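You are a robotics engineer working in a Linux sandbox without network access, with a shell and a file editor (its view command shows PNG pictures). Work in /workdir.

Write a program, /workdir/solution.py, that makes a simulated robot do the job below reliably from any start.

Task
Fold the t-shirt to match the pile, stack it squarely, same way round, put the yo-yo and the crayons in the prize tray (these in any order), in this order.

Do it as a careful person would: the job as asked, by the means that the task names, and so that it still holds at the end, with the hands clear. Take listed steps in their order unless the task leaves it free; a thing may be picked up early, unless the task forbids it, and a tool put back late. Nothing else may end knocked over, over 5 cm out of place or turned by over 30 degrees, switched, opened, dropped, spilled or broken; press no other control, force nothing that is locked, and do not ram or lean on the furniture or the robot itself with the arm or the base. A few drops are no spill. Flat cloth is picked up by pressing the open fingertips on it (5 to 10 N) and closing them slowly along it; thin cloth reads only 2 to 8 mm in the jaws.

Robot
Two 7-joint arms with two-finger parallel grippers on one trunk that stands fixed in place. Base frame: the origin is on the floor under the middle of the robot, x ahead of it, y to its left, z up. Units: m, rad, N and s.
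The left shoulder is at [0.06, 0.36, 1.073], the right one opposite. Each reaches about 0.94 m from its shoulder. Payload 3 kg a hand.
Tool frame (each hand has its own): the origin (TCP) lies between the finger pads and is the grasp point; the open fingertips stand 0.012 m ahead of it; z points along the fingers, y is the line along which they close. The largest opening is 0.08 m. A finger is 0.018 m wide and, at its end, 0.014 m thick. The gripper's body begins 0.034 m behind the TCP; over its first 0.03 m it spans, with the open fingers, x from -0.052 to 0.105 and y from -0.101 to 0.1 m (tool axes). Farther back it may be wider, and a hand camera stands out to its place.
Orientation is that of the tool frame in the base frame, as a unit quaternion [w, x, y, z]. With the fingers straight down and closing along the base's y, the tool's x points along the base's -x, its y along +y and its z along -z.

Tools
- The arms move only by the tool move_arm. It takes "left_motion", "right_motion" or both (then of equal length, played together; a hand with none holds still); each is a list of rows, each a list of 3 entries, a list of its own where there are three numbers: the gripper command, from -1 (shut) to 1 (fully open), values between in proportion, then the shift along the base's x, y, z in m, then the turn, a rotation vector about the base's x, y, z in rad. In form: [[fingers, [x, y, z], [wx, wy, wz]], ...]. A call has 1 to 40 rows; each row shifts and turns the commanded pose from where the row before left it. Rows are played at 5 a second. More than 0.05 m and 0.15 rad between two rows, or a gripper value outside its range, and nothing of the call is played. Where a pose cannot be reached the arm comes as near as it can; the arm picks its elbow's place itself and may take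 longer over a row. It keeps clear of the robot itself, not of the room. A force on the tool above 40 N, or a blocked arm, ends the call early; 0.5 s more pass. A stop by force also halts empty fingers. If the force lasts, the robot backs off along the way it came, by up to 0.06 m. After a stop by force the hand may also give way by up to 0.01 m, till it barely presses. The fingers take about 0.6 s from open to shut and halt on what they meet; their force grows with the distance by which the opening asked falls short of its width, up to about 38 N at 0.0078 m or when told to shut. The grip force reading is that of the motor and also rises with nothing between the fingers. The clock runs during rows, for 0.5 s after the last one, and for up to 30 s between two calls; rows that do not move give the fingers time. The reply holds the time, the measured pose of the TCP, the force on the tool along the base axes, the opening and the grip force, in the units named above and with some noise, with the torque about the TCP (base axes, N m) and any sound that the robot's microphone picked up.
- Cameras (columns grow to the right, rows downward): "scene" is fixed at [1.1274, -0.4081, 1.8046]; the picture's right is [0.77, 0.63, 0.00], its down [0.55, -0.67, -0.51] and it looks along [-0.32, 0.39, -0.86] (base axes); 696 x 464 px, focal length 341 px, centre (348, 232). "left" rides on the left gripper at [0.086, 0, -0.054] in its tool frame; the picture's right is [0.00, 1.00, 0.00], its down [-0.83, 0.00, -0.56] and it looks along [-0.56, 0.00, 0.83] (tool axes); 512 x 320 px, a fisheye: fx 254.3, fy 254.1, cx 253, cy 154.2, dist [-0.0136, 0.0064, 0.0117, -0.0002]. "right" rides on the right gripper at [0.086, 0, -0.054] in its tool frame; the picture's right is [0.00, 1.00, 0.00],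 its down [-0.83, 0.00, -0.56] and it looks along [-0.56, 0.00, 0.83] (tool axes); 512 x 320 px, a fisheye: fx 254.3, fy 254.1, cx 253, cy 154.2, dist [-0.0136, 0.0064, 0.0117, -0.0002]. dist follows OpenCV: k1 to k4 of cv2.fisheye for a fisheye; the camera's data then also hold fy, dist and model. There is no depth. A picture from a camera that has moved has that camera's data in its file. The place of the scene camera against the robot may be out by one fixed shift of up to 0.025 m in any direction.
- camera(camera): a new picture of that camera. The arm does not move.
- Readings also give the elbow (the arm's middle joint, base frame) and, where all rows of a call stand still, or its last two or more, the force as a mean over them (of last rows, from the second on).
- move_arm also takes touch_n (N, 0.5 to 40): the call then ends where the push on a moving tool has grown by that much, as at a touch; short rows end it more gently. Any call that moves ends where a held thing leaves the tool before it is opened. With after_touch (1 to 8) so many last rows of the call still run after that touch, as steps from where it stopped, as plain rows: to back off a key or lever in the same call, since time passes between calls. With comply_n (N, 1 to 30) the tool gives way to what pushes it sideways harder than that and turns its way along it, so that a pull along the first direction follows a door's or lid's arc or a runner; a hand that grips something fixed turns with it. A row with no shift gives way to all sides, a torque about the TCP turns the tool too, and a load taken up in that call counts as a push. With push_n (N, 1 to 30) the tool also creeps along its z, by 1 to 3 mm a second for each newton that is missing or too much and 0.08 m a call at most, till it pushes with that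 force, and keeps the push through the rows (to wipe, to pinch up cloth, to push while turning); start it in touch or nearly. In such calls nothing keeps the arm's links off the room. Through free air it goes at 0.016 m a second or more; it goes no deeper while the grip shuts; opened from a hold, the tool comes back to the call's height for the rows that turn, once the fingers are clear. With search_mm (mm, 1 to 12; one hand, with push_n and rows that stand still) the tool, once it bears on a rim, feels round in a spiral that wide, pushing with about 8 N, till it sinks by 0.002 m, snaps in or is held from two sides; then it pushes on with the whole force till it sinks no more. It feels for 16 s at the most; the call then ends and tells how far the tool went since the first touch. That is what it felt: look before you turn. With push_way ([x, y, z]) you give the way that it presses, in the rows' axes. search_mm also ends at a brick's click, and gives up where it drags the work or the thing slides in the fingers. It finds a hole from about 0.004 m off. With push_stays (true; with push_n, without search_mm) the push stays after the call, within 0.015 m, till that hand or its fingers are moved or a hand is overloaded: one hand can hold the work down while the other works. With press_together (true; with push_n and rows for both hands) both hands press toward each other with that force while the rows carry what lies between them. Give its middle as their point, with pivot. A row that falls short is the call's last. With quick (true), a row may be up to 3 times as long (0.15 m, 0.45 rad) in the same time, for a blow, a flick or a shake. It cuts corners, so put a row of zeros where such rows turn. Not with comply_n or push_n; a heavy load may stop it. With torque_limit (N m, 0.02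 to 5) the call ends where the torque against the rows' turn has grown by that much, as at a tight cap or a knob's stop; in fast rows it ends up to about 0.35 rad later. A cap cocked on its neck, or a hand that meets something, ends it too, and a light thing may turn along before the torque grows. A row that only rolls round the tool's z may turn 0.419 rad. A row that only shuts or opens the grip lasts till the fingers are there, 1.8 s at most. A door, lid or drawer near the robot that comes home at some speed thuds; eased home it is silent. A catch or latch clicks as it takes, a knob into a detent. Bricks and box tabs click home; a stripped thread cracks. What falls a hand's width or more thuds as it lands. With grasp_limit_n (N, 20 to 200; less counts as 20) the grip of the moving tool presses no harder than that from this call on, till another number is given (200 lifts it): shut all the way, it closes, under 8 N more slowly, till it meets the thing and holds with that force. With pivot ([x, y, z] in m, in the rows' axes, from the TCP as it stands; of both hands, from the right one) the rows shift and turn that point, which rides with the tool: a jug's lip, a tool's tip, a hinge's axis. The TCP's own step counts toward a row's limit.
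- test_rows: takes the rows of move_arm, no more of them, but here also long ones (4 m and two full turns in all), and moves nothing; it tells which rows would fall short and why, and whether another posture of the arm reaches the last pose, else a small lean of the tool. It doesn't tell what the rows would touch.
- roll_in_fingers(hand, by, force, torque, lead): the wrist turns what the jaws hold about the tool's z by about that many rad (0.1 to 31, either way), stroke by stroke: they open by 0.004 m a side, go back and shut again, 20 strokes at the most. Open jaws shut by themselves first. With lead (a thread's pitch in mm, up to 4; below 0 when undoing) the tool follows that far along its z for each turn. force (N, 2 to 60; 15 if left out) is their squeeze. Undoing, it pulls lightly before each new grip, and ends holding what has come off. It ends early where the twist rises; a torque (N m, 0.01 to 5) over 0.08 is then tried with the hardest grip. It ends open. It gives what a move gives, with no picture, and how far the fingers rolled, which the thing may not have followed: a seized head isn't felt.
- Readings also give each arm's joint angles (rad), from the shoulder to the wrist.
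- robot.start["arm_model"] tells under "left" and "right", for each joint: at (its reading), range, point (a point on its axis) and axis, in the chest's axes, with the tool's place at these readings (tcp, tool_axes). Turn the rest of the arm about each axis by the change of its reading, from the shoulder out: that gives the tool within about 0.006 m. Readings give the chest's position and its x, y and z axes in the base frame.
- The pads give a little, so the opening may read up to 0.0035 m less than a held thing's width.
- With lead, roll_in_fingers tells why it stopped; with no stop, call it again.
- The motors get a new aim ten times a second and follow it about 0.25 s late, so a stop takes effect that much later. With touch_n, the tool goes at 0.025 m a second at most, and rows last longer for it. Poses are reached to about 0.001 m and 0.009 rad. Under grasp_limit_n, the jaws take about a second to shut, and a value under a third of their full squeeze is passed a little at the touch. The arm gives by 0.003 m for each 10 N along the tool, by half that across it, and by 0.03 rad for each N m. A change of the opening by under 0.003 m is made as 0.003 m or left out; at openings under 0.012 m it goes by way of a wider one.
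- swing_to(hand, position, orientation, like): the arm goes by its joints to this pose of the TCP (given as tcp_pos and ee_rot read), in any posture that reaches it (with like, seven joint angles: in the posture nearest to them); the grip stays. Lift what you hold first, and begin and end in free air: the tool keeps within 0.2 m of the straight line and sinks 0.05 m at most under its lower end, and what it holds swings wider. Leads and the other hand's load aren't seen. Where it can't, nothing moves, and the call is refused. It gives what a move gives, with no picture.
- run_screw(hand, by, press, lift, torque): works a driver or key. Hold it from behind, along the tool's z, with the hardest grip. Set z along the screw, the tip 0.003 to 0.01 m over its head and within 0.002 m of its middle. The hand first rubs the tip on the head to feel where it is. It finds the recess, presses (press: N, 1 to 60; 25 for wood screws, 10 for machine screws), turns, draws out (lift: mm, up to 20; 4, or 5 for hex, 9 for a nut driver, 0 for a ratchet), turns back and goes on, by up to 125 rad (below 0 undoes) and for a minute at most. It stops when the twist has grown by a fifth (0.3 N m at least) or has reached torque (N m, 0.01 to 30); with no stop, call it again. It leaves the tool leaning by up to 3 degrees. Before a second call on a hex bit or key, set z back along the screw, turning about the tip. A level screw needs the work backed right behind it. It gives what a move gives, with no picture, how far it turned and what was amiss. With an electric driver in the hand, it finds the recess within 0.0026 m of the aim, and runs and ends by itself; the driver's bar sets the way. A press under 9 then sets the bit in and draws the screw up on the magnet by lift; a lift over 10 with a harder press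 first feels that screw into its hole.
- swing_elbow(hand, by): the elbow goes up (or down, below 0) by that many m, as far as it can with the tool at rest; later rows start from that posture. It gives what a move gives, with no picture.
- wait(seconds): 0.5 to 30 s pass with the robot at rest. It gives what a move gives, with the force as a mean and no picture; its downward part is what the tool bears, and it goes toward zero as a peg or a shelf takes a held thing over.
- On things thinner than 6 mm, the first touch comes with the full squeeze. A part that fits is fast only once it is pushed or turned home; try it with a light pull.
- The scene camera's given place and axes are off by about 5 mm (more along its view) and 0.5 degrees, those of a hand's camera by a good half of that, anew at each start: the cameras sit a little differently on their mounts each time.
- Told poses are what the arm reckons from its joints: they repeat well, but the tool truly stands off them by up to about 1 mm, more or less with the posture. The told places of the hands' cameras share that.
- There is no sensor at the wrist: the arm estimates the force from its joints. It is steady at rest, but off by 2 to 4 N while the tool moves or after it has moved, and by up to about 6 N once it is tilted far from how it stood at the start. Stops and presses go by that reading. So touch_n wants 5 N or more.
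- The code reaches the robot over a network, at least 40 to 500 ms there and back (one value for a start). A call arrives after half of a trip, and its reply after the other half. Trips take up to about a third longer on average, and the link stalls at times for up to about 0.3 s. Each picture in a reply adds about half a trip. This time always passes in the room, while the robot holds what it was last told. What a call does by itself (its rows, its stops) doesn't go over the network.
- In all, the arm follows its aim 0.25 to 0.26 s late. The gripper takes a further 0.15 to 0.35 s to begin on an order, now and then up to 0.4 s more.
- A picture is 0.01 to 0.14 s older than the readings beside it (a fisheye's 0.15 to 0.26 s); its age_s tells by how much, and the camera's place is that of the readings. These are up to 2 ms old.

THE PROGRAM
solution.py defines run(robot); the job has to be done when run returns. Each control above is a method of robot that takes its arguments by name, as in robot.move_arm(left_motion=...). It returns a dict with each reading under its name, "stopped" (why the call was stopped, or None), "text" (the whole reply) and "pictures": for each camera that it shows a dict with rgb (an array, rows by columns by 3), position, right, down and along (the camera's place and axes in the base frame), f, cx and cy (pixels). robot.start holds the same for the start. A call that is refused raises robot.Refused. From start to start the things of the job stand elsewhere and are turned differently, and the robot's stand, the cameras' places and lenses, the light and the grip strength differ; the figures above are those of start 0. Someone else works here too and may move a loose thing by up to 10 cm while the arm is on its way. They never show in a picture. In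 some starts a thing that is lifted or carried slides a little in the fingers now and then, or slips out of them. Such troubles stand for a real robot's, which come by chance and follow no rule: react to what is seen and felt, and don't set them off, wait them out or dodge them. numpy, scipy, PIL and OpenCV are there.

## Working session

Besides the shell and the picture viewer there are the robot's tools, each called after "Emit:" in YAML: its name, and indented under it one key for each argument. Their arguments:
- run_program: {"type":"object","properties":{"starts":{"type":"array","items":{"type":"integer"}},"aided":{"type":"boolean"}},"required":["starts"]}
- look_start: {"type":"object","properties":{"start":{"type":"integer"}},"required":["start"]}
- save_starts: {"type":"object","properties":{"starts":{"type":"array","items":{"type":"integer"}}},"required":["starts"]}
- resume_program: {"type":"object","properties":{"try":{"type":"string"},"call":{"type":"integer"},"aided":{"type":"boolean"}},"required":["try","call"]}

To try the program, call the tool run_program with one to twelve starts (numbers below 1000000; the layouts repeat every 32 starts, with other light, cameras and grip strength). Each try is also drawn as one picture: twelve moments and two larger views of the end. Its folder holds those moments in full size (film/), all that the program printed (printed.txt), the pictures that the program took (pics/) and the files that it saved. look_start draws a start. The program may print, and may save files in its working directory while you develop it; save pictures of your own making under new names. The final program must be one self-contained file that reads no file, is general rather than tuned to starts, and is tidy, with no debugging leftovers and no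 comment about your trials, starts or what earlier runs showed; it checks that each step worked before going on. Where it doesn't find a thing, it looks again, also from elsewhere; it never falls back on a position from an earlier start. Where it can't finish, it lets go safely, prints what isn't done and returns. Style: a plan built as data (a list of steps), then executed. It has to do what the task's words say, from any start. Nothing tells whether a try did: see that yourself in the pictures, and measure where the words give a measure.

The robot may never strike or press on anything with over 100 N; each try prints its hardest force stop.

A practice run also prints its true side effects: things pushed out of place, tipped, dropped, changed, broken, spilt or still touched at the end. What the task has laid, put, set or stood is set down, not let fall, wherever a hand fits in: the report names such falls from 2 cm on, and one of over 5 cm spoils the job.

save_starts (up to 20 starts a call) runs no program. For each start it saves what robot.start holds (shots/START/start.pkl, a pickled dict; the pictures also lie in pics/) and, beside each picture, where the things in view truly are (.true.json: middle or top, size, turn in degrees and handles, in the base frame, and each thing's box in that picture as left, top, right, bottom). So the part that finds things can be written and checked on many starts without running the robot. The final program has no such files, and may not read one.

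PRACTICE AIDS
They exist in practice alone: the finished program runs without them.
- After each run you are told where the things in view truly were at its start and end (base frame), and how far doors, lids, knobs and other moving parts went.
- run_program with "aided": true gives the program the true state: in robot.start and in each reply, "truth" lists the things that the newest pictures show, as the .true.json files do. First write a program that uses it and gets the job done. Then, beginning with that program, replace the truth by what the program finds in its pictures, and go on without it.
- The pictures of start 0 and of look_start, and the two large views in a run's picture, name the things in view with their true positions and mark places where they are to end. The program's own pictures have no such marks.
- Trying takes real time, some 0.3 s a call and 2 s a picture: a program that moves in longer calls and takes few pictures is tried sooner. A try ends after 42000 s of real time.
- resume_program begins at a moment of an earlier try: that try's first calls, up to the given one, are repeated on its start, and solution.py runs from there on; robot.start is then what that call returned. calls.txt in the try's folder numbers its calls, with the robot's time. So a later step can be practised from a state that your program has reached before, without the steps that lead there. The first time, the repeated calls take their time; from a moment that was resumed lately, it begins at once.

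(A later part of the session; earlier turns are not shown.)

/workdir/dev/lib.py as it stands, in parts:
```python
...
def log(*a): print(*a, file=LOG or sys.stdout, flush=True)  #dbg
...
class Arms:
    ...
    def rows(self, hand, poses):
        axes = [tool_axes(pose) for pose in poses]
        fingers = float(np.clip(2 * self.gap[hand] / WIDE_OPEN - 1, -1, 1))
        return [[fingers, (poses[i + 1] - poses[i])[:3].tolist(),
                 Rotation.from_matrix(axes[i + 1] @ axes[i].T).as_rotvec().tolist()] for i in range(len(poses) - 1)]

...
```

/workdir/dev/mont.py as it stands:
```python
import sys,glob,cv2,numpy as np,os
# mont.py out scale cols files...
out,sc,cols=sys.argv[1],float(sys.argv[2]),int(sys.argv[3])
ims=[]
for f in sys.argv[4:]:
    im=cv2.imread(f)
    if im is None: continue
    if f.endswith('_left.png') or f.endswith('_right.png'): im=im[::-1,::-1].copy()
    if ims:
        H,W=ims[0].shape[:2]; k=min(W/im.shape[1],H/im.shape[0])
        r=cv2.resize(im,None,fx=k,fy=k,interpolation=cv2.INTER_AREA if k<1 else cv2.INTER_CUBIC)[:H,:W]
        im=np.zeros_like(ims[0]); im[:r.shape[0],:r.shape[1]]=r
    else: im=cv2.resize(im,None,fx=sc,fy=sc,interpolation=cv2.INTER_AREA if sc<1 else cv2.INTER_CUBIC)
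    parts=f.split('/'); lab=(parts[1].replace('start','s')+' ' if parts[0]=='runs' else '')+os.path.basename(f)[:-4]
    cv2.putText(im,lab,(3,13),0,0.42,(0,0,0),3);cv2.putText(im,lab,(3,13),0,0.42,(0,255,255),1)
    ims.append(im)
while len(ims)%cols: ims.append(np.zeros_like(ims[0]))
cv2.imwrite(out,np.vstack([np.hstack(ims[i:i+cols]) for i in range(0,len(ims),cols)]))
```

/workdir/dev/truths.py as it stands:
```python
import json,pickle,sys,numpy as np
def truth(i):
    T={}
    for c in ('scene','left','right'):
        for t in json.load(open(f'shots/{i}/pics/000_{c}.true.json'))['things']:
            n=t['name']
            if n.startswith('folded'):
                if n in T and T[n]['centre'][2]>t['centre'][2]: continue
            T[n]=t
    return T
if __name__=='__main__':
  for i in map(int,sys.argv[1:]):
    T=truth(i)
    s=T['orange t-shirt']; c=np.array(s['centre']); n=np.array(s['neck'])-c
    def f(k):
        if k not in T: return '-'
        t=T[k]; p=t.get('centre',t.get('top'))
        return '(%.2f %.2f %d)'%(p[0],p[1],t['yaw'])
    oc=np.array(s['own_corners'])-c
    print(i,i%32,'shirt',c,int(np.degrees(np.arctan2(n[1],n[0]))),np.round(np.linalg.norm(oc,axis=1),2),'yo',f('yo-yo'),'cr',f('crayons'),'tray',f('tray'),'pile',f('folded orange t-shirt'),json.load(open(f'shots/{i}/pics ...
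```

```bash
cd /workdir; python3 dev/t_push.py 033; for s in 227 232 219; do echo == $s; grep -nE "^push|push_pile|^trouble|^pile|^final|^berth" runs/033_start$s/log.txt | cut -c1-260; done
```

```text
033_start219  r tilt  0.00 cam behind aside -0.015 plan [0.209 0.008]  0.30 got [0.214 0.005]  0.32
033_start219  r tilt  0.50 cam ahead  aside  0.011 plan [0.216 0.001] -0.31 got [0.08  0.006] -0.07
033_start219  r tilt  0.50 cam ahead  aside  0.014 plan [0.136 0.   ] -0.24 got [0.088 0.009] -0.10
033_start219  r tilt  0.50 cam ahead  aside  0.021 plan [0.047 0.001] -0.14 got [0.058 0.005] -0.12
033_start224  r tilt  0.00 cam behind aside -0.015 plan [ 0.14  -0.002]  0.30 got [ 0.148 -0.   ]  0.29
033_start224  r tilt  0.50 cam ahead  aside  0.015 plan [0.148 0.001] -0.29 got [0.149 0.006] -0.29
033_start227  r tilt  0.00 cam behind aside -0.030 plan [0.224 0.042]  0.30 got [0.23  0.026]  0.29
033_start227  r tilt  0.50 cam ahead  aside  0.009 plan [0.231 0.016] -0.29 got [0.236 0.018] -0.31
033_start228  r tilt  0.00 cam behind aside -0.003 plan [ 0.1   -0.008]  0.15 got [ 0.096 -0.004]  0.19
033_start228  r tilt  0.50 cam ahead  aside  0.015 plan [ 0.096 -0.001] -0.19 got [0.101 0.   ] -0.21
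033_start229  r tilt  0.00 cam behind aside -0.000 plan [ 0.33 -0.  ]  0.00 got [ 0.332 -0.001]  0.03
033_start229  r tilt  0.50 cam ahead  aside  0.001 plan [ 0.332 -0.006] -0.03 got [ 0.333 -0.   ] -0.05
033_start230  r tilt  0.00 cam behind aside -0.022 plan [0.16 0.  ]  0.45 got [ 0.167 -0.   ]  0.45
033_start230  r tilt  0.50 cam ahead  aside  0.021 plan [ 0.167 -0.001] -0.45 got [0.172 0.008] -0.44
033_start231  r tilt  0.00 cam behind aside -0.021 plan [0.063 0.001]  0.15 got [ 0.068 -0.003]  0.13
033_start231  r tilt  0.50 cam ahead  aside  0.015 plan [ 0.068 -0.001] -0.13 got [0.067 0.001] -0.14
033_start232  r tilt -0.15 cam behind aside  0.017 plan [ 0.457 -0.077]  0.00 got [ 0.462 -0.069]  0.03
033_start232  r tilt  0.50 cam ahead  aside  0.000 plan [ 0.462 -0.064] -0.03 got [ 0.186 -0.024] -0.05
033_start232  r tilt  0.50 cam ahead  aside -0.001 plan [ 0.278 -0.03 ]  0.02 got [0.275 0.   ]  0.04
033_start233  r tilt  0.00 cam behind aside -0.011 plan [ 0.102 -0.012]  0.30 got [ 0.106 -0.009]  0.31
033_start233  r tilt  0.50 cam ahead  aside  0.022 plan [ 0.107 -0.002] -0.31 got [0.111 0.002] -0.30
033_start360  r tilt -0.15 cam behind aside  0.018 plan [ 0.457 -0.081]  0.00 got [ 0.466 -0.076]  0.01
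033_start360  r tilt  0.50 cam ahead  aside -0.000 plan [ 0.467 -0.066] -0.01 got [ 0.469 -0.07 ] -0.02
== 227
21:pile Box(centre=array([ 0.502, -0.627]), size=array([0.231, 0.209]), angle=np.float64(-0.06747717832960998))
22:berth Box(centre=array([ 0.462, -0.407]), size=array([0.231, 0.209]), angle=np.float64(0.38252282167039))
48:trouble the yo-yo is not between the fingers
146:berth Box(centre=array([ 0.442, -0.407]), size=array([0.231, 0.209]), angle=np.float64(0.23252282167039)) [0. 0.] [np.float64(0.39), np.float64(0.49), np.float64(0.47), np.float64(0.52), np.float64(0.55), np.float64(0.51), np.float64(0.55), np.float64(0.57
148:push right [ 0.524 -0.742  0.76   1.458  0.     0.   ] [ 0.497 -0.511  0.76   1.758 -0.     0.   ]
150:107 push_pile  t=300.2 r=1704 r [ 0.516 -0.655  0.759  1.578 -0.003 -0.006] F[1.1, 0.1, 0.9] w80.2 q[-0.3  0.6 -0.2  2.2  0.3  0.4 -2.4]  
151:108 push_pile  t=306.8 r=1716 r [ 0.497 -0.51   0.759  1.758 -0.006 -0.008] F[-0.4, -0.6, -0.1] w80.2 q[-0.1  0.5 -0.2  2.5  0.3  0.2 -2.3]  
152:109 push_pile  t=308.7 r=1717 r [ 0.503 -0.533  0.839  1.766 -0.007 -0.005] F[0.9, -0.4, -0.2] w80.2 q[-0.   0.2 -0.3  2.5  0.2  0.4 -2.3]  
155:pile Box(centre=array([ 0.457, -0.4  ]), size=array([0.232, 0.208]), angle=np.float64(0.2226419648958191))
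175:final [0.232 0.208] [-0.116 -0.118] [0.121 0.117] size [0.238 0.234] out/edge/mid/turn [0.013 0.014 0.    0.028] widths [0.2   0.217 0.234]
178:push right [ 0.441 -0.287  0.762  1.838  0.11  -0.488] [ 0.508 -0.516  0.762  1.548 -0.034 -0.499]
180:132 push_pile  t=371.6 r=2250 r [ 0.451 -0.365  0.763  1.837  0.1   -0.486] F[-1.4, 2.1, 2.4] w79.8 q[ 0.1  0.4 -0.   2.6 -1.3  0.5 -0.5]  
181:133 push_pile  t=379.2 r=2436 r [ 0.506 -0.515  0.764  1.561 -0.04  -0.494] F[-1.5, 1.6, -0.3] w79.8 q[-0.2  0.5 -0.1  2.4 -1.1  0.5 -0.7] stopped in row 34 (right hand): the force on the tool changed by as mu 
182:134 push_pile  t=381.1 r=2446 r [ 0.508 -0.484  0.842  1.558 -0.032 -0.494] F[0.5, -0.4, -1.5] w79.8 q[-0.1  0.2 -0.   2.5 -0.9  0.6 -0.9]  
183:trouble the pile does not slide
190:trouble the pile is not as it should be
193:push right [ 0.441 -0.287  0.762  1.838  0.11  -0.488] [ 0.508 -0.516  0.762  1.548 -0.034 -0.499]
195:143 push_pile  t=402.1 r=2465 r [ 0.453 -0.369  0.762  1.822  0.105 -0.485] F[1.0, 0.5, -0.5] w79.8 q[ 0.   0.4  0.   2.6 -1.4  0.5 -0.5]  
196:144 push_pile  t=409.3 r=2477 r [ 0.509 -0.516  0.762  1.545 -0.032 -0.494] F[-1.5, 1.9, 0.0] w79.8 q[-0.2  0.5 -0.1  2.4 -1.2  0.5 -0.7]  
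197:145 push_pile  t=411.2 r=2484 r [ 0.51  -0.486  0.843  1.546 -0.03  -0.495] F[0.7, 0.7, -1.7] w79.8 q[-0.2  0.2 -0.   2.5 -1.   0.6 -0.9]  
200:final [-0.009 -0.007] -0.018750147402296066 size [0.238 0.234]
== 232
21:pile Box(centre=array([ 0.49 , -0.906]), size=array([0.228, 0.205]), angle=np.float64(0.29634884293685637))
22:berth Box(centre=array([ 0.43 , -0.426]), size=array([0.228, 0.205]), angle=np.float64(0.29634884293685637))
129:berth Box(centre=array([ 0.43 , -0.446]), size=array([0.228, 0.205]), angle=np.float64(0.29634884293685637)) [-0.016  0.159] [np.float64(0.89), np.float64(0.99)]
141:push right [ 0.506 -1.017  0.756  1.822  0.044 -0.143] [ 0.446 -0.557  0.756  1.822  0.044 -0.143]
143:106 push_pile  t=286.3 r=1861 r [ 0.496 -0.931  0.756  1.82   0.043 -0.15 ] F[0.4, -0.8, -0.4] w80.0 q[-0.8  0.9 -0.2  1.6  0.1  0.5 -2.8]  
144:107 push_pile  t=294.9 r=1877 r [ 0.472 -0.739  0.756  1.82   0.044 -0.149] F[0.0, 0.1, -1.6] w80.0 q[-0.5  0.6 -0.2  2.2  0.1  0.2 -2.6]  
145:108 push_pile  t=303.2 r=1892 r [ 0.449 -0.556  0.756  1.82   0.044 -0.149] F[2.0, -1.0, -0.2] w80.0 q[-0.1  0.5 -0.3  2.6  0.1  0.  -2.3]  
146:109 push_pile  t=305.2 r=1894 r [ 0.456 -0.578  0.835  1.82   0.043 -0.147] F[2.2, -1.5, -1.9] w80.0 q[ 0.1  0.2 -0.6  2.6  0.   0.2 -2.3]  
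149:pile Box(centre=array([ 0.421, -0.444]), size=array([0.228, 0.205]), angle=np.float64(0.3221995484270104))
167:final [0.228 0.205] [-0.117 -0.106] [0.125 0.094] size [0.244 0.2  ] out/edge/mid/turn [ 0.006  0.011  0.011 -0.048] widths [0.178 0.19  0.198]
170:push right [ 0.386 -0.338  0.757  1.938  0.158 -0.474] [ 0.469 -0.797  0.757  1.912  0.146 -0.478]
172:130 push_pile  t=364.5 r=2503 r [ 0.419 -0.413  0.759  1.818  0.096 -0.492] F[-0.6, 4.5, 6.0] w80.0 q[-0.1  0.3 -0.   2.6 -1.5  0.5 -0.4]  
173:131 push_pile  t=370.2 r=2608 r [ 0.445 -0.524  0.758  1.735  0.056 -0.503] F[2.3, 1.0, -2.5] w80.0 q[-0.2  0.4 -0.2  2.5 -1.6  0.4 -0.5] stopped in row 25 (right hand): the force on the tool changed by as mu 
174:132 push_pile  t=372.0 r=2610 r [ 0.435 -0.494  0.837  1.733  0.055 -0.5  ] F[1.9, 0.5, -1.6] w80.0 q[-0.2  0.1 -0.1  2.7 -1.3  0.5 -0.8]  
175:trouble the pile does not slide
182:final [-0.035  0.278] -0.019426395715952338 size [0.249 0.193]
185:push right [ 0.424 -0.521  0.757  1.893  0.137 -0.481] [ 0.472 -0.797  0.757  1.912  0.146 -0.478]
187:142 push_pile  t=394.5 r=2675 r [ 0.452 -0.596  0.756  1.774  0.076 -0.495] F[2.4, 0.6, -0.6] w80.0 q[-0.3  0.5 -0.2  2.4 -1.7  0.3 -0.6]  
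188:143 push_pile  t=403.2 r=2745 r [ 0.47  -0.783  0.756  1.889  0.133 -0.485] F[-2.0, 0.0, -0.4] w80.0 q[-0.6  0.7 -0.3  2.  -1.6  0.  -1.1]  
189:144 push_pile  t=404.4 r=2756 r [ 0.471 -0.797  0.756  1.912  0.142 -0.479] F[1.0, 0.6, -0.4] w80.0 q[-0.6  0.7 -0.3  2.  -1.5  0.  -1.2]  
190:145 push_pile  t=406.4 r=2759 r [ 0.461 -0.768  0.837  1.911  0.143 -0.48 ] F[2.2, 0.4, 1.8] w80.0 q[-0.6  0.4 -0.3  2.2 -1.3  0.1 -1.5]  
193:final [0.043 0.014] 0.024427707202488436 size [0.243 0.202]
194:trouble the pile is out of reach
197:final [0.043 0.014] 0.03304577381033619 size [0.242 0.203]
199:trouble the pile is out of reach
== 219
21:pile Box(centre=array([ 0.505, -0.614]), size=array([0.228, 0.206]), angle=np.float64(0.09890496758368883))
22:berth Box(centre=array([ 0.465, -0.394]), size=array([0.228, 0.206]), angle=np.float64(0.24890496758368882))
39:trouble a move ended early (stopped in row 15 (right hand): the held thing left the tool; the commanded pose is now the measured one)
60:trouble the yo-yo is not between the fingers
165:trouble the sides are not folded evenly
225:berth Box(centre=array([ 0.445, -0.414]), size=array([0.228, 0.206]), angle=np.float64(0.3989049675836888)) [-0.  0.] [np.float64(0.35), np.float64(0.39), np.float64(0.42), np.float64(0.45), np.float64(0.49), np.float64(0.52), np.float64(0.48), np.float64(
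227:push right [ 0.531 -0.724  0.763  1.625 -0.     0.   ] [ 0.503 -0.511  0.763  1.925 -0.     0.   ]
229:160 push_pile  t=385.0 r=2482 r [ 0.521 -0.65   0.764  1.739  0.    -0.006] F[0.3, -0.5, -0.9] w80.0 q[-0.   0.6 -0.5  2.2  0.6  0.5 -2.7]  
230:161 push_pile  t=391.9 r=2496 r [ 0.502 -0.513  0.764  1.932  0.002 -0.004] F[1.9, -0.3, -0.4] w80.0 q[ 0.2  0.5 -0.4  2.4  0.6  0.3 -2.7]  
231:162 push_pile  t=394.0 r=2498 r [ 0.512 -0.535  0.844  1.932 -0.001 -0.004] F[0.8, 0.4, -0.4] w80.0 q[ 0.3  0.3 -0.6  2.4  0.4  0.5 -2.6]  
235:pile Box(centre=array([ 0.447, -0.408]), size=array([0.229, 0.205]), angle=np.float64(0.41593296510176625))
269:trouble the cloth is out of reach
272:pile Box(centre=array([ 0.447, -0.407]), size=array([0.228, 0.205]), angle=np.float64(0.4146040144283032))
283:berth Box(centre=array([ 0.447, -0.407]), size=array([0.228, 0.205]), angle=np.float64(0.4146040144283032)) [-0.  0.] [np.float64(0.0), np.float64(0.28), np.float64(0.32), np.float64(0.1), np.float64(0.38), np.float64(0.4), np.float64(0.14), np.float64(0.3
286:pile Box(centre=array([ 0.447, -0.407]), size=array([0.228, 0.205]), angle=np.float64(0.41613426679066245))
320:trouble the cloth is out of reach
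323:pile Box(centre=array([ 0.447, -0.406]), size=array([0.228, 0.204]), angle=np.float64(0.4119861270767551))
334:berth Box(centre=array([ 0.447, -0.406]), size=array([0.228, 0.204]), angle=np.float64(0.4119861270767551)) [-0.  0.] [np.float64(0.0), np.float64(0.28), np.float64(0.32), np.float64(0.1), np.float64(0.38), np.float64(0.4), np.float64(0.14), np.float64(0.3
337:pile Box(centre=array([ 0.447, -0.406]), size=array([0.228, 0.205]), angle=np.float64(0.41126347831496224))
371:trouble the cloth is out of reach
376:push right [ 0.413 -0.3    0.765  2.027  0.2   -0.458] [ 0.503 -0.503  0.765  1.715  0.049 -0.498]
378:288 push_pile  t=458.2 r=2720 r [ 0.442 -0.365  0.767  1.936  0.147 -0.479] F[-0.6, 4.2, 5.4] w80.0 q[-0.1  0.3  0.1  2.6 -1.5  0.5 -0.5]  
379:289 push_pile  t=459.6 r=2722 r [ 0.445 -0.372  0.766  1.923  0.141 -0.476] F[0.0, 0.9, 0.2] w80.0 q[-0.1  0.3  0.1  2.6 -1.5  0.5 -0.5] stopped in row 4 (right hand): the force on the tool changed by as muc 
380:290 push_pile  t=461.7 r=2723 r [ 0.441 -0.342  0.846  1.915  0.143 -0.474] F[0.4, 1.5, -0.8] w80.0 q[-0.1  0.   0.2  2.7 -1.1  0.6 -0.8]  
381:trouble the pile does not slide
384:pile Box(centre=array([ 0.473, -0.482]), size=array([0.232, 0.199]), angle=np.float64(0.3413848277618867))
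387:push right [ 0.45  -0.375  0.765  1.957  0.167 -0.471] [ 0.506 -0.505  0.765  1.715  0.049 -0.498]
389:295 push_pile  t=480.5 r=2740 r [ 0.479 -0.445  0.767  1.836  0.102 -0.495] F[0.3, 3.2, 4.4] w80.0 q[-0.2  0.4  0.1  2.5 -1.5  0.5 -0.6]  
390:296 push_pile  t=482.2 r=2743 r [ 0.486 -0.459  0.767  1.805  0.09  -0.499] F[1.3, 1.5, -0.9] w80.0 q[-0.2  0.4  0.1  2.5 -1.4  0.5 -0.6] stopped in row 5 (right hand): the force on the tool changed by as muc 
391:297 push_pile  t=484.1 r=2744 r [ 0.482 -0.428  0.846  1.806  0.091 -0.489] F[2.2, 0.4, -0.8] w80.0 q[-0.2  0.1  0.1  2.6 -1.1  0.6 -0.9]  
392:trouble the pile does not slide
395:pile Box(centre=array([ 0.501, -0.566]), size=array([0.232, 0.187]), angle=np.float64(0.2368505951016644))
398:push right [ 0.498 -0.462  0.765  1.853  0.117 -0.486] [ 0.521 -0.509  0.765  1.715  0.049 -0.498]
400:302 push_pile  t=501.7 r=2760 r [ 0.52  -0.509  0.764  1.718  0.047 -0.497] F[1.5, 0.8, 0.4] w80.0 q[-0.3  0.5  0.   2.3 -1.3  0.5 -0.7]  
401:303 push_pile  t=503.8 r=2762 r [ 0.517 -0.477  0.845  1.721  0.047 -0.494] F[0.1, -0.1, -1.2] w80.0 q[-0.3  0.2  0.1  2.5 -1.1  0.6 -0.9]  
404:pile Box(centre=array([ 0.516, -0.622]), size=array([0.228, 0.204]), angle=np.float64(0.11185505443738997))
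```

```bash
cd /workdir && grep -vE "^ *[0-9]+ " runs/033_start226/log.txt | cut -c1-200 | head -70; python3 dev/mont.py tmp/m.png 1 5 $(ls runs/033_start226/o*.png | head -30)
```

```text
STEP find the things on the table
survey 0.7500000000000002 {'yo-yo': Box(centre=array([ 0.709, -0.28 ]), size=array([0.051, 0.048]), angle=np.float64(0.7853981633974483)), 'crayons': Box(centre=array([ 0.687, -0.137]), size=array([0.
STEP feel the height of the table
table z 0.7399559517278373
STEP measure the pile
pile Box(centre=array([ 0.38 , -0.911]), size=array([0.235, 0.213]), angle=np.float64(-0.0012187956728748617))
berth Box(centre=array([ 0.44 , -0.411]), size=array([0.235, 0.213]), angle=np.float64(0.2987812043271251))
STEP move the toys out of the way
   found crayons Box(centre=array([ 0.694, -0.131]), size=array([0.097, 0.044]), angle=np.float64(0.942000091556405))
park crayons Box(centre=array([ 0.566, -0.257]), size=array([0.473, 0.528]), angle=np.float64(5.500576561491876)) (np.float64(0.01575021017845179), 'right', array([ 0.694, -0.131,  0.758,  0.942, -0. 
carry crayons right [ 0.694 -0.131  0.758  0.942 -0.    -0.   ] [ 0.78  -0.62   0.758  0.885 -0.    -0.   ]
   between 183 0
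   found yo-yo Box(centre=array([ 0.713, -0.28 ]), size=array([0.05, 0.05]), angle=np.float64(1.5707963267948966))
park yo-yo Box(centre=array([ 0.566, -0.257]), size=array([0.473, 0.528]), angle=np.float64(5.500576561491876)) (np.float64(0.016863056683335), 'right', array([ 0.713, -0.28 ,  0.758,  0.   , -0.   , 
carry yo-yo right [ 0.713 -0.28   0.758  0.    -0.    -0.   ] [ 0.7   -0.72   0.758 -0.015 -0.     0.   ]
   between 165 0
STEP lay the shirt flat
   flat? False 0.07430344189598315 0.0 0.27906976744186046 [np.float64(0.6341463414634146), np.float64(0.0)]
draw_out right [ 0.371 -0.227] 0.00317992119986281 [ 0.4  -0.63] 4.600576561491876
   path cost [(np.float64(0.18), 0.18)]
spread 0.5052974310733669 0.008764250563049778 [ 0.685 -0.33 ] -0.11181241889281335
   path cost [(np.float64(0.17), 0.11, 0.06)]
   taut [np.float64(0.0344), np.float64(0.0346)]
   flat? True -0.14172709014500484 0.0 1.0 [np.float64(0.9024390243902439), np.float64(1.0)]
plan_lay ('right', 'left') 1.5522269686904697 [ 0.73 -0.42] -0.7826087456877104 [-0.705 -0.709]
spread 0.5248885784543883 0.005764938537931712 [ 0.685 -0.33 ] -0.11181241889281335
DO plan_diagonal
   path cost [(np.float64(0.78), 0.61, 0.18)]
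   taut [np.float64(0.0042), np.float64(0.0035)]
   flat? True -0.14851949440238865 0.0 1.0 [np.float64(0.6097560975609756), np.float64(1.0)]
plan_lay ('right', 'left') 1.552199298293499 [ 0.73 -0.42] -0.7826087456877104 [-0.705 -0.709]
spread 0.5128062182684451 0.005631372873546386 [ 0.685 -0.33 ] -0.11181241889281335
DO plan_diagonal
   path cost [(np.float64(0.72), 0.57, 0.15)]
   taut [np.float64(0.0325), np.float64(0.033)]
   flat? True -0.18312457625966105 0.0 1.0 [np.float64(0.43902439024390244), np.float64(1.0)]
plan_lay ('right', 'left') 1.5527550256424854 [ 0.73 -0.42] -0.7826087456877104 [-0.705 -0.709]
spread 0.48851318517906905 0.00778775354932199 [ 0.685 -0.33 ] -0.11181241889281335
DO plan_diagonal
   path cost []
draw_out right [ 0.773 -0.141] 0.003510432991618998 [ 0.4  -0.63] 4.600576561491876
   path cost [(np.float64(1.78), 1.78)]
spread 0.4405624009311999 0.011407351726963227 [ 0.67 -0.33] 0.03818758110718665
   path cost [(np.float64(0.38), 0.08, 0.3)]
   taut [np.float64(0.0343), np.float64(0.0342)]
trouble the shirt does not lie flat
STEP lay the shirt flat
   flat? False -0.09831655473585843 0.7674418604651163 0.06976744186046512 [np.float64(0.0), np.float64(0.0)]
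draw_out right [ 0.666 -0.101] 0.0037247705605127296 [ 0.4  -0.63] 4.600576561491876
   path cost [(np.float64(0.15), 0.15)]
   flat? False 0.005402620927500434 0.0 1.0 [np.float64(0.0), np.float64(0.9512195121951219)]
draw_out right [ 0.449 -0.25 ] 0.0023327769320844686 [ 0.37 -0.66] 4.600576561491876
   path cost [(np.float64(0.15), 0.15)]
   flat? False 0.09398317901409148 0.6511627906976745 0.0 [np.float64(0.0), np.float64(0.3902439024390244)]
draw_out right [ 0.312 -0.27 ] 0.002308256620438812 [ 0.37 -0.66] 4.600576561491876
   path cost [(np.float64(0.55), 0.55)]
   flat? False -0.17955196808426377 0.0 1.0 [np.float64(0.024390243902439025), np.float64(0.8536585365853658)]
draw_out right [ 0.407 -0.25 ] 0.002656739977201524 [ 0.37 -0.66] 4.600576561491876
   path cost [(np.float64(0.15), 0.15)]
spread 0.4463831900092555 0.013085134966010135 [ 0.67 -0.33] 0.03818758110718665
   path cost [(np.float64(0.14), 0.08, 0.05)]
   taut [np.float64(0.0342), np.float64(0.0346)]
trouble the shirt does not lie flat
STEP lay the shirt flat
   flat? False 0.018379884340551378 0.0 0.9302325581395349 [np.float64(1.0), np.float64(0.0)]
plan_lay ('left', 'right') 1.1482282239705086 [ 0.49 -0.03] 1.9089839079020834 [0.943 0.332]
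draw_out right [ 0.672 -0.094] 0.0039365436938495575 [ 0.4  -0.63] 4.600576561491876
   path cost [(np.float64(0.15), 0.15)]
   flat? False -0.021402893640856346 0.0 1.0 [np.float64(0.12195121951219512), np.float64(0.9024390243902439)]
draw_out right [ 0.407 -0.228] 0.0021956939047629133 [ 0.37 -0.66] 4.600576561491876
```

View /workdir/tmp/m.png

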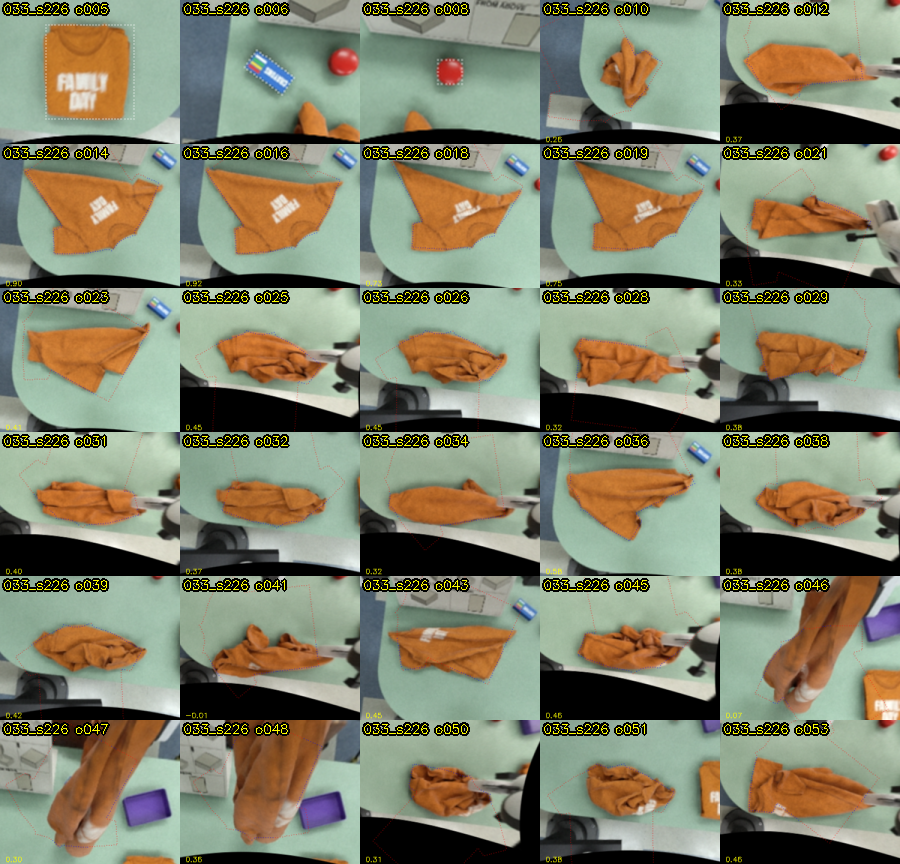

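```bash
cd /workdir && cat tmp/all.txt | grep -v "All done.$" | cut -c1-230; grep -c . tmp/all.txt; grep Trouble tmp/all.txt | grep "All done" | cut -c1-200; cat > dev/variants.py <<'EOF'
import os,sys,collections,numpy as np
sys.path.insert(0,'/workdir/dev')
from truths import truth
def variants():
    V=collections.defaultdict(list)
    for s in sorted(map(int,os.listdir('/workdir/shots'))):
        T=truth(s); V[(s%32,*np.round(T['orange t-shirt']['centre'][:2],3).tolist())].append(s)
    return V
if __name__=='__main__':
    V=variants(); n=collections.Counter(map(len,V.values())); print(len(V),sorted(n.items()))
    if len(sys.argv)>1:
        for l in range(32): print(l,*['%s%s'%(k[1:],v[:1]+[len(v)]) for k,v in V.items() if k[0]==l])
EOF
python3 dev/variants.py 1 | cut -c1-200
```

```text
5 12s sim44  toys0 off[0.126 0.662] Trouble: not found: pile|Trouble: not found: pile|Not done: find the things on the table; feel the height of the table; measure the pile; move the toys out of the way; lay the shirt flat; fold i
69 10s sim44  toys0 off[0.029 0.691] Trouble: not found: pile|Trouble: not found: pile|Not done: find the things on the table; feel the height of the table; measure the pile; move the toys out of the way; lay the shirt flat; fold 
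87 41s sim762 cl17 yr17 diag flat side strip turned one!edge one!edge one!edge one!edge one!edge one!edge one!edge one!edge one!edge one!edge one!edge one!edge one!edge one!edge one!edge one!edge toys0 off[-0.058  0.262] Trouble: 
96 25s sim280 yl17 diag flat side strip one!yo-yo toys0 off[-0.095  0.629] Trouble: the cloth is out of reach|Trouble: there is no room for the pile where both hands reach|Trouble: there is no room for the pile where both hands re
97 18s sim277 yl17 one diag!pile one!edge flat!pile+edge one!edge toys0 off[-0.353  0.284] Trouble: the cloth is out of reach|Trouble: the shirt is not in sight|Trouble: the shirt is not in sight|Trouble: the shirt is not in sight
101 38s sim107 cl17 yl17 toys0 off[-0.024  0.658] Trouble: no corner of the shirt is within reach|Trouble: no corner of the shirt is within reach|Trouble: no corner of the shirt is within reach|Trouble: no corner of the shirt is w
165 10s sim48  toys0 off[0.05  0.703] Trouble: not found: pile|Trouble: not found: pile|Not done: find the things on the table; feel the height of the table; measure the pile; move the toys out of the way; lay the shirt flat; fold
208 11s sim42  toys0 off[0.04  0.609] Trouble: not found: pile|Trouble: not found: pile|Not done: find the things on the table; feel the height of the table; measure the pile; move the toys out of the way; lay the shirt flat; fold
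321 19s sim281 yl17 one diag!pile one!edge flat!yo-yo+crayons+leaf one!edge toys0 off[-0.31   0.379] Trouble: the cloth is out of reach|Trouble: the shirt is not in sight|Trouble: the shirt is not in sight|Trouble: the shirt is no
325 4s sim81  toys0 off[-0.023  0.701] Trouble: the print on the pile does not show|Trouble: the print on the pile does not show|Trouble: the print on the pile does not show|Not done: measure the pile; move the toys out of the way
353 18s sim278 yl17 one diag!pile one!edge flat!yo-yo+crayons+leaf+edge one!edge toys0 off[-0.346  0.259] Trouble: the cloth is out of reach|Trouble: the shirt is not in sight|Trouble: the shirt is not in sight|Trouble: the shirt 
357 4s sim80  toys0 off[-0.063  0.717] Trouble: the print on the pile does not show|Trouble: the print on the pile does not show|Trouble: the print on the pile does not show|Not done: measure the pile; move the toys out of the way
192
89 [(1, 34), (2, 26), (3, 17), (4, 7), (5, 3), (6, 2)]
0 (0.716, 0.252)[0, 2] (0.416, 0.249)[32, 1] (0.468, 0.099)[64, 2] (0.412, 0.549)[320, 1]
1 (0.424, -0.016)[1, 2] (0.505, 0.53)[33, 1] (0.198, 0.791)[97, 3]
2 (0.472, -0.061)[2, 3] (0.627, -0.03)[34, 3]
3 (0.458, 0.085)[3, 6]
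4 (0.477, 0.407)[4, 3] (0.478, 0.407)[68, 2] (0.522, 0.256)[356, 1]
5 (0.754, -0.092)[5, 3] (0.551, 0.06)[37, 2] (0.642, 0.524)[69, 3]
6 (0.687, 0.275)[6, 3] (0.544, 0.343)[38, 2] (0.532, 0.243)[70, 1]
7 (0.464, 0.617)[7, 3] (0.461, 0.417)[39, 2] (0.564, 0.616)[359, 1]
8 (0.491, 0.104)[8, 1] (0.549, -0.145)[40, 1] (0.5, -0.196)[72, 2] (0.639, 0.158)[104, 2]
9 (0.452, 0.266)[9, 4] (0.536, -0.039)[41, 2]
10 (0.454, 0.37)[10, 3] (0.551, 0.571)[42, 1] (0.705, 0.323)[202, 2] (0.651, 0.572)[330, 1]
11 (0.526, 0.204)[11, 2] (0.493, 0.049)[75, 4]
12 (0.453, 0.114)[12, 2] (0.607, 0.15)[44, 4] (0.562, 0.204)[76, 1]
13 (0.556, 0.213)[13, 2] (0.556, 0.214)[45, 1] (0.509, 0.267)[77, 4]
14 (0.583, 0.274)[14, 1] (0.463, 0.636)[46, 1] (0.583, 0.275)[78, 2] (0.521, 0.129)[334, 1] (0.538, 0.328)[366, 1]
15 (0.573, 0.316)[15, 1] (0.48, 0.113)[47, 4] (0.525, 0.265)[367, 1]
16 (0.412, -0.084)[16, 5] (0.529, 0.376)[80, 1] (0.71, 0.516)[208, 1]
17 (0.52, 0.259)[17, 2] (0.559, 0.106)[49, 3] (0.527, 0.359)[369, 1]
18 (0.472, 0.361)[18, 4] (0.437, 0.207)[50, 1] (0.482, 0.262)[370, 1]
19 (0.467, 0.15)[19, 6]
20 (0.414, 0.112)[20, 2] (0.563, 0.263)[52, 3] (0.464, 0.163)[308, 1]
21 (0.581, 0.139)[21, 3] (0.541, 0.291)[53, 2] (0.481, 0.145)[373, 1]
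22 (0.499, 0.168)[22, 3] (0.448, 0.119)[86, 3]
23 (0.447, 0.537)[23, 2] (0.647, 0.638)[55, 1] (0.598, 0.187)[87, 2] (0.598, 0.188)[375, 1]
24 (0.435, 0.237)[24, 5] (0.59, 0.145)[88, 1]
25 (0.476, 0.149)[25, 4] (0.471, 0.299)[57, 2]
26 (0.43, 0.127)[26, 3] (0.473, -0.025)[58, 1] (0.588, 0.27)[346, 1]
27 (0.512, 0.136)[27, 1] (0.424, 0.026)[59, 3] (0.401, 0.224)[315, 1]
28 (0.524, 0.35)[28, 3] (0.52, 0.25)[316, 2]
29 (0.465, 0.383)[29, 2] (0.465, 0.384)[61, 1] (0.517, 0.234)[317, 2]
30 (0.459, 0.268)[30, 5]
31 (0.547, 0.121)[31, 2] (0.447, 0.111)[63, 1] (0.428, 0.31)[319, 2]
```

```bash
cd /workdir && python3 - <<'EOF'
import re,glob,numpy as np
A=lambda s:np.array(s.replace(',',' ').split(),float)
for b in ('026','031','032','033'):
    out=[]
    for d in sorted(glob.glob(f'runs/{b}_*')):
        z=None; rows=[]
        for l in open(d+'/log.txt'):
            if m:=re.match(r'push \w+ \[(.*)\] \[',l):
                if rows: out+=rows[:-1]
                a=A(m[1]); z=a[2] if np.hypot(*a[4:])>.35 else None; rows=[]
            elif z and ' push_pile' in l:
                p=A(re.search(r'[lr] \[([^\]]*)\]',l)[1]); F=A(re.search(r'F\[([^\]]*)\]',l)[1]); rows.append('%d/%.0f/%.0f'%(round((p[2]-z)*1e3),np.hypot(*F[:2]),F[2]))
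        out+=rows[:-1]
    print(b,*out)
EOF
sed -n 165,200p runs/033_start232/log.txt | grep -E "p0[0-9]+_" ; python3 dev/mont.py tmp/m.png 1.5 6 $(ls runs/033_start232/o*.png | tail -22 | head -12)
```

```text
026 0/2/0 0/1/1 0/0/-1 0/2/0 0/5/1 1/3/0 0/3/1 0/3/-1 0/1/1 1/2/0 1/1/1 0/1/-1 0/1/-2 0/3/-1 1/1/2 1/2/-0
031 0/1/1 -1/1/-0 -1/3/0 0/2/-1 0/2/3 0/3/1 -1/2/-1 0/2/0 0/2/0 0/2/-0 1/1/0 1/0/-1 0/2/1 0/1/-0 1/2/-1 0/1/0 1/2/1 1/1/-0 -1/1/1 -1/2/-1
032 -1/3/1 -1/3/0 -1/1/-0 -1/0/1 0/2/2 0/3/0 0/1/0 0/3/-0 1/2/-2 1/1/0 0/1/-3 0/1/-1 4/6/11 3/8/9 0/2/0 0/2/1 0/3/0 -1/2/-2 -1/2/-1 -1/1/-1 -1/2/-1
033 2/4/5 1/1/0 2/3/4 2/2/-1 -1/2/0 0/0/0 -1/1/-0 1/3/2 2/2/-0 0/1/-0 0/2/0 2/5/7 2/5/6 1/1/-1 1/1/-0 1/2/-1 0/3/3 0/2/1 1/4/1 1/1/2 2/5/6 1/3/-2 -1/2/-1 -1/2/-0 -1/1/-0 0/1/-1 0/2/-2 0/2/0 0/1/-2 0/2/-1
126 p025_right
134 p027_right
136 p028_right
138 p029_right
147 p031_right
150 p033_right
```

View /workdir/tmp/m.png

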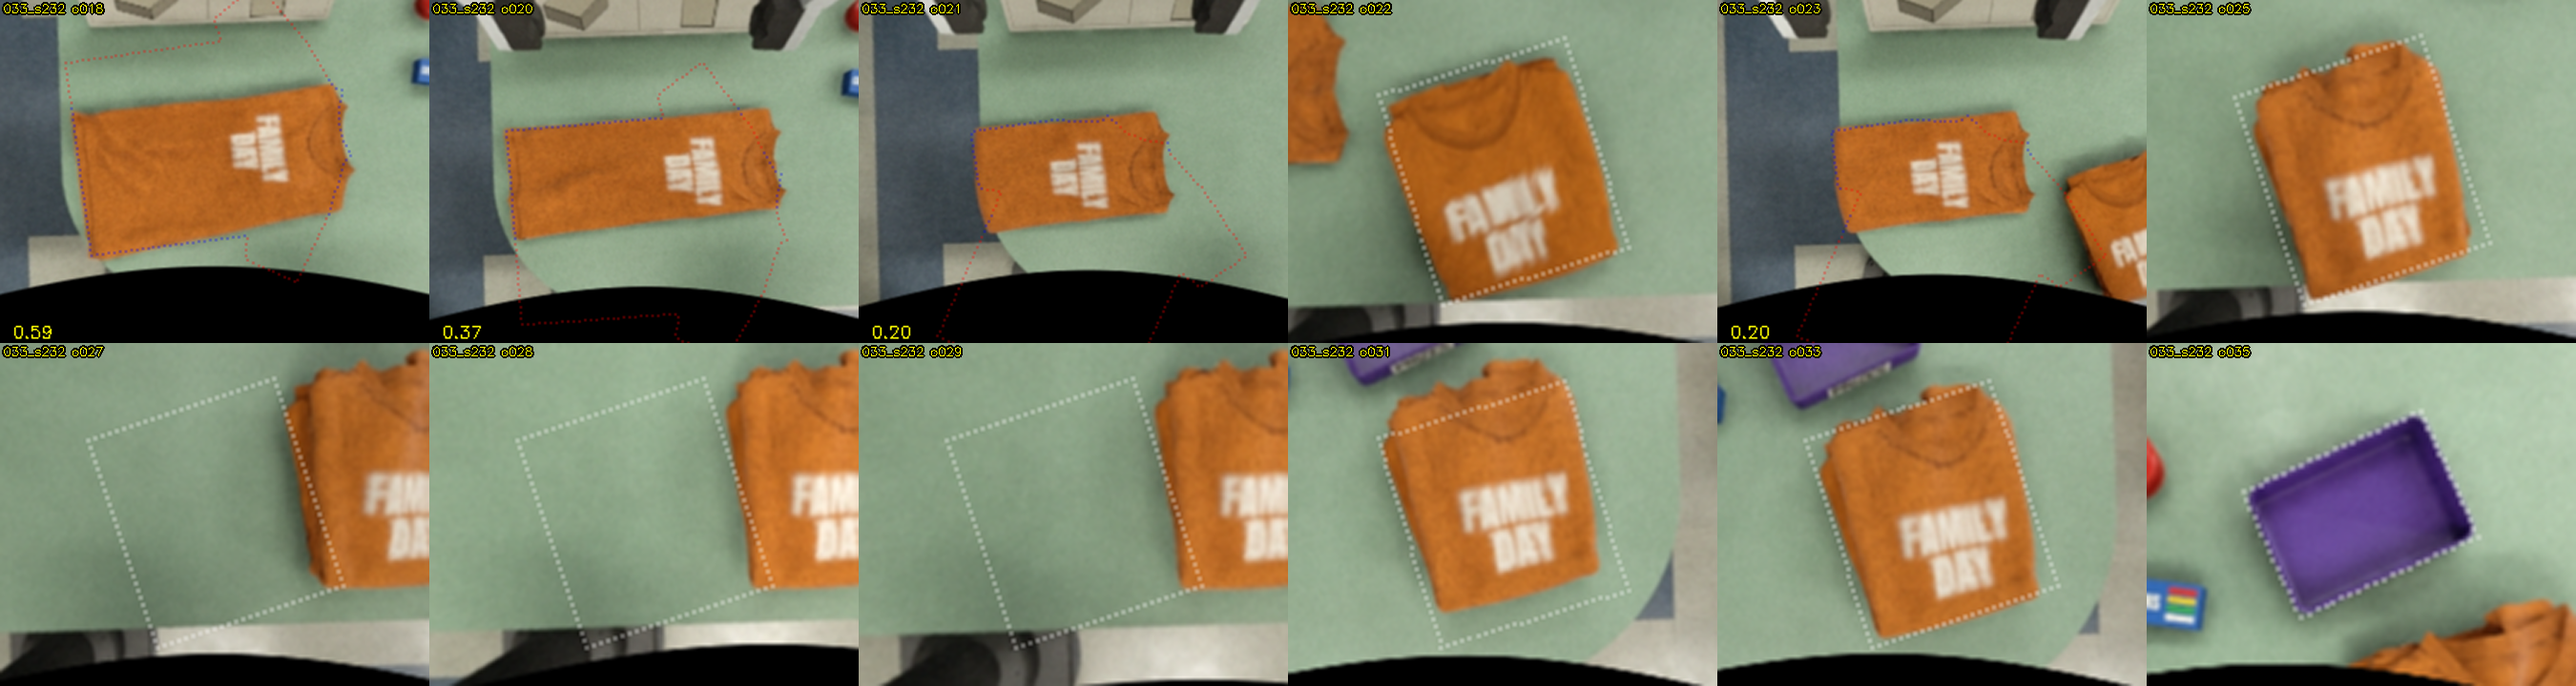

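Emit:
save_starts:
  starts: [225,226,219,229,1000,1001,1002,1003,1004,1005,1006,1007,1008,1009,1010,1011,1012,1013,1014,1015]

```text
shots/225: start.pkl, pics/000_scene.true.json, pics/000_right.true.json, pics/000_left.true.json
shots/226: start.pkl, pics/000_scene.true.json, pics/000_right.true.json, pics/000_left.true.json
shots/219: start.pkl, pics/000_scene.true.json, pics/000_right.true.json, pics/000_left.true.json
shots/229: start.pkl, pics/000_scene.true.json, pics/000_right.true.json, pics/000_left.true.json
shots/1000: start.pkl, pics/000_scene.true.json, pics/000_right.true.json, pics/000_left.true.json
shots/1001: start.pkl, pics/000_scene.true.json, pics/000_right.true.json, pics/000_left.true.json
shots/1002: start.pkl, pics/000_scene.true.json, pics/000_right.true.json, pics/000_left.true.json
shots/1003: start.pkl, pics/000_scene.true.json, pics/000_right.true.json, pics/000_left.true.json
shots/1004: start.pkl, pics/000_scene.true.json, pics/000_right.true.json, pics/000_left.true.json
shots/1005: start.pkl, pics/000_scene.true.json, pics/000_right.true.json, pics/000_left.true.json
shots/1006: start.pkl, pics/000_scene.true.json, pics/000_right.true.json, pics/000_left.true.json
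shots/1007: start.pkl, pics/000_scene.true.json, pics/000_right.true.json, pics/000_left.true.json
shots/1008: start.pkl, pics/000_scene.true.json, pics/000_right.true.json, pics/000_left.true.json
shots/1009: start.pkl, pics/000_scene.true.json, pics/000_right.true.json, pics/000_left.true.json
shots/1010: start.pkl, pics/000_scene.true.json, pics/000_right.true.json, pics/000_left.true.json
shots/1011: start.pkl, pics/000_scene.true.json, pics/000_right.true.json, pics/000_left.true.json
shots/1012: start.pkl, pics/000_scene.true.json, pics/000_right.true.json, pics/000_left.true.json
shots/1013: start.pkl, pics/000_scene.true.json, pics/000_right.true.json, pics/000_left.true.json
shots/1014: start.pkl, pics/000_scene.true.json, pics/000_right.true.json, pics/000_left.true.json
shots/1015: start.pkl, pics/000_scene.true.json, pics/000_right.true.json, pics/000_left.true.json
```

```bash
df -h /workdir | tail -1; du -sh /workdir/shots
```

```text
/dev/vda        252G   18G   64G  22% /
602M	/workdir/shots
```

Emit:
save_starts:
  starts: [1016,1017,1018,1019,1020,1021,1022,1023,1024,1025,1026,1027,1028,1029,1030,1031,1032,1033,1034,1035]

```text
shots/1016: start.pkl, pics/000_scene.true.json, pics/000_right.true.json, pics/000_left.true.json
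shots/1017: start.pkl, pics/000_scene.true.json, pics/000_right.true.json, pics/000_left.true.json
shots/1018: start.pkl, pics/000_scene.true.json, pics/000_right.true.json, pics/000_left.true.json
shots/1019: start.pkl, pics/000_scene.true.json, pics/000_right.true.json, pics/000_left.true.json
shots/1020: start.pkl, pics/000_scene.true.json, pics/000_right.true.json, pics/000_left.true.json
shots/1021: start.pkl, pics/000_scene.true.json, pics/000_right.true.json, pics/000_left.true.json
shots/1022: start.pkl, pics/000_scene.true.json, pics/000_right.true.json, pics/000_left.true.json
shots/1023: start.pkl, pics/000_scene.true.json, pics/000_right.true.json, pics/000_left.true.json
shots/1024: start.pkl, pics/000_scene.true.json, pics/000_right.true.json, pics/000_left.true.json
shots/1025: start.pkl, pics/000_scene.true.json, pics/000_right.true.json, pics/000_left.true.json
shots/1026: start.pkl, pics/000_scene.true.json, pics/000_right.true.json, pics/000_left.true.json
shots/1027: start.pkl, pics/000_scene.true.json, pics/000_right.true.json, pics/000_left.true.json
shots/1028: start.pkl, pics/000_scene.true.json, pics/000_right.true.json, pics/000_left.true.json
shots/1029: start.pkl, pics/000_scene.true.json, pics/000_right.true.json, pics/000_left.true.json
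shots/1030: start.pkl, pics/000_scene.true.json, pics/000_right.true.json, pics/000_left.true.json
shots/1031: start.pkl, pics/000_scene.true.json, pics/000_right.true.json, pics/000_left.true.json
shots/1032: start.pkl, pics/000_scene.true.json, pics/000_right.true.json, pics/000_left.true.json
shots/1033: start.pkl, pics/000_scene.true.json, pics/000_right.true.json, pics/000_left.true.json
shots/1034: start.pkl, pics/000_scene.true.json, pics/000_right.true.json, pics/000_left.true.json
shots/1035: start.pkl, pics/000_scene.true.json, pics/000_right.true.json, pics/000_left.true.json
```

Emit:
save_starts:
  starts: [1036,1037,1038,1039,1040,1041,1042,1043,1044,1045,1046,1047,1048,1049,1050,1051,1052,1053,1054,1055]

```text
shots/1036: start.pkl, pics/000_scene.true.json, pics/000_right.true.json, pics/000_left.true.json
shots/1037: start.pkl, pics/000_scene.true.json, pics/000_right.true.json, pics/000_left.true.json
shots/1038: start.pkl, pics/000_scene.true.json, pics/000_right.true.json, pics/000_left.true.json
shots/1039: start.pkl, pics/000_scene.true.json, pics/000_right.true.json, pics/000_left.true.json
shots/1040: start.pkl, pics/000_scene.true.json, pics/000_right.true.json, pics/000_left.true.json
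shots/1041: start.pkl, pics/000_scene.true.json, pics/000_right.true.json, pics/000_left.true.json
shots/1042: start.pkl, pics/000_scene.true.json, pics/000_right.true.json, pics/000_left.true.json
shots/1043: start.pkl, pics/000_scene.true.json, pics/000_right.true.json, pics/000_left.true.json
shots/1044: start.pkl, pics/000_scene.true.json, pics/000_right.true.json, pics/000_left.true.json
shots/1045: start.pkl, pics/000_scene.true.json, pics/000_right.true.json, pics/000_left.true.json
shots/1046: start.pkl, pics/000_scene.true.json, pics/000_right.true.json, pics/000_left.true.json
shots/1047: start.pkl, pics/000_scene.true.json, pics/000_right.true.json, pics/000_left.true.json
shots/1048: start.pkl, pics/000_scene.true.json, pics/000_right.true.json, pics/000_left.true.json
shots/1049: start.pkl, pics/000_scene.true.json, pics/000_right.true.json, pics/000_left.true.json
shots/1050: start.pkl, pics/000_scene.true.json, pics/000_right.true.json, pics/000_left.true.json
shots/1051: start.pkl, pics/000_scene.true.json, pics/000_right.true.json, pics/000_left.true.json
shots/1052: start.pkl, pics/000_scene.true.json, pics/000_right.true.json, pics/000_left.true.json
shots/1053: start.pkl, pics/000_scene.true.json, pics/000_right.true.json, pics/000_left.true.json
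shots/1054: start.pkl, pics/000_scene.true.json, pics/000_right.true.json, pics/000_left.true.json
shots/1055: start.pkl, pics/000_scene.true.json, pics/000_right.true.json, pics/000_left.true.json
```

Emit:
save_starts:
  starts: [1056,1057,1058,1059,1060,1061,1062,1063,1064,1065,1066,1067,1068,1069,1070,1071,1072,1073,1074,1075]

```text
shots/1056: start.pkl, pics/000_scene.true.json, pics/000_right.true.json, pics/000_left.true.json
shots/1057: start.pkl, pics/000_scene.true.json, pics/000_right.true.json, pics/000_left.true.json
shots/1058: start.pkl, pics/000_scene.true.json, pics/000_right.true.json, pics/000_left.true.json
shots/1059: start.pkl, pics/000_scene.true.json, pics/000_right.true.json, pics/000_left.true.json
shots/1060: start.pkl, pics/000_scene.true.json, pics/000_right.true.json, pics/000_left.true.json
shots/1061: start.pkl, pics/000_scene.true.json, pics/000_right.true.json, pics/000_left.true.json
shots/1062: start.pkl, pics/000_scene.true.json, pics/000_right.true.json, pics/000_left.true.json
shots/1063: start.pkl, pics/000_scene.true.json, pics/000_right.true.json, pics/000_left.true.json
shots/1064: start.pkl, pics/000_scene.true.json, pics/000_right.true.json, pics/000_left.true.json
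shots/1065: start.pkl, pics/000_scene.true.json, pics/000_right.true.json, pics/000_left.true.json
shots/1066: start.pkl, pics/000_scene.true.json, pics/000_right.true.json, pics/000_left.true.json
shots/1067: start.pkl, pics/000_scene.true.json, pics/000_right.true.json, pics/000_left.true.json
shots/1068: start.pkl, pics/000_scene.true.json, pics/000_right.true.json, pics/000_left.true.json
shots/1069: start.pkl, pics/000_scene.true.json, pics/000_right.true.json, pics/000_left.true.json
shots/1070: start.pkl, pics/000_scene.true.json, pics/000_right.true.json, pics/000_left.true.json
shots/1071: start.pkl, pics/000_scene.true.json, pics/000_right.true.json, pics/000_left.true.json
shots/1072: start.pkl, pics/000_scene.true.json, pics/000_right.true.json, pics/000_left.true.json
shots/1073: start.pkl, pics/000_scene.true.json, pics/000_right.true.json, pics/000_left.true.json
shots/1074: start.pkl, pics/000_scene.true.json, pics/000_right.true.json, pics/000_left.true.json
shots/1075: start.pkl, pics/000_scene.true.json, pics/000_right.true.json, pics/000_left.true.json
```

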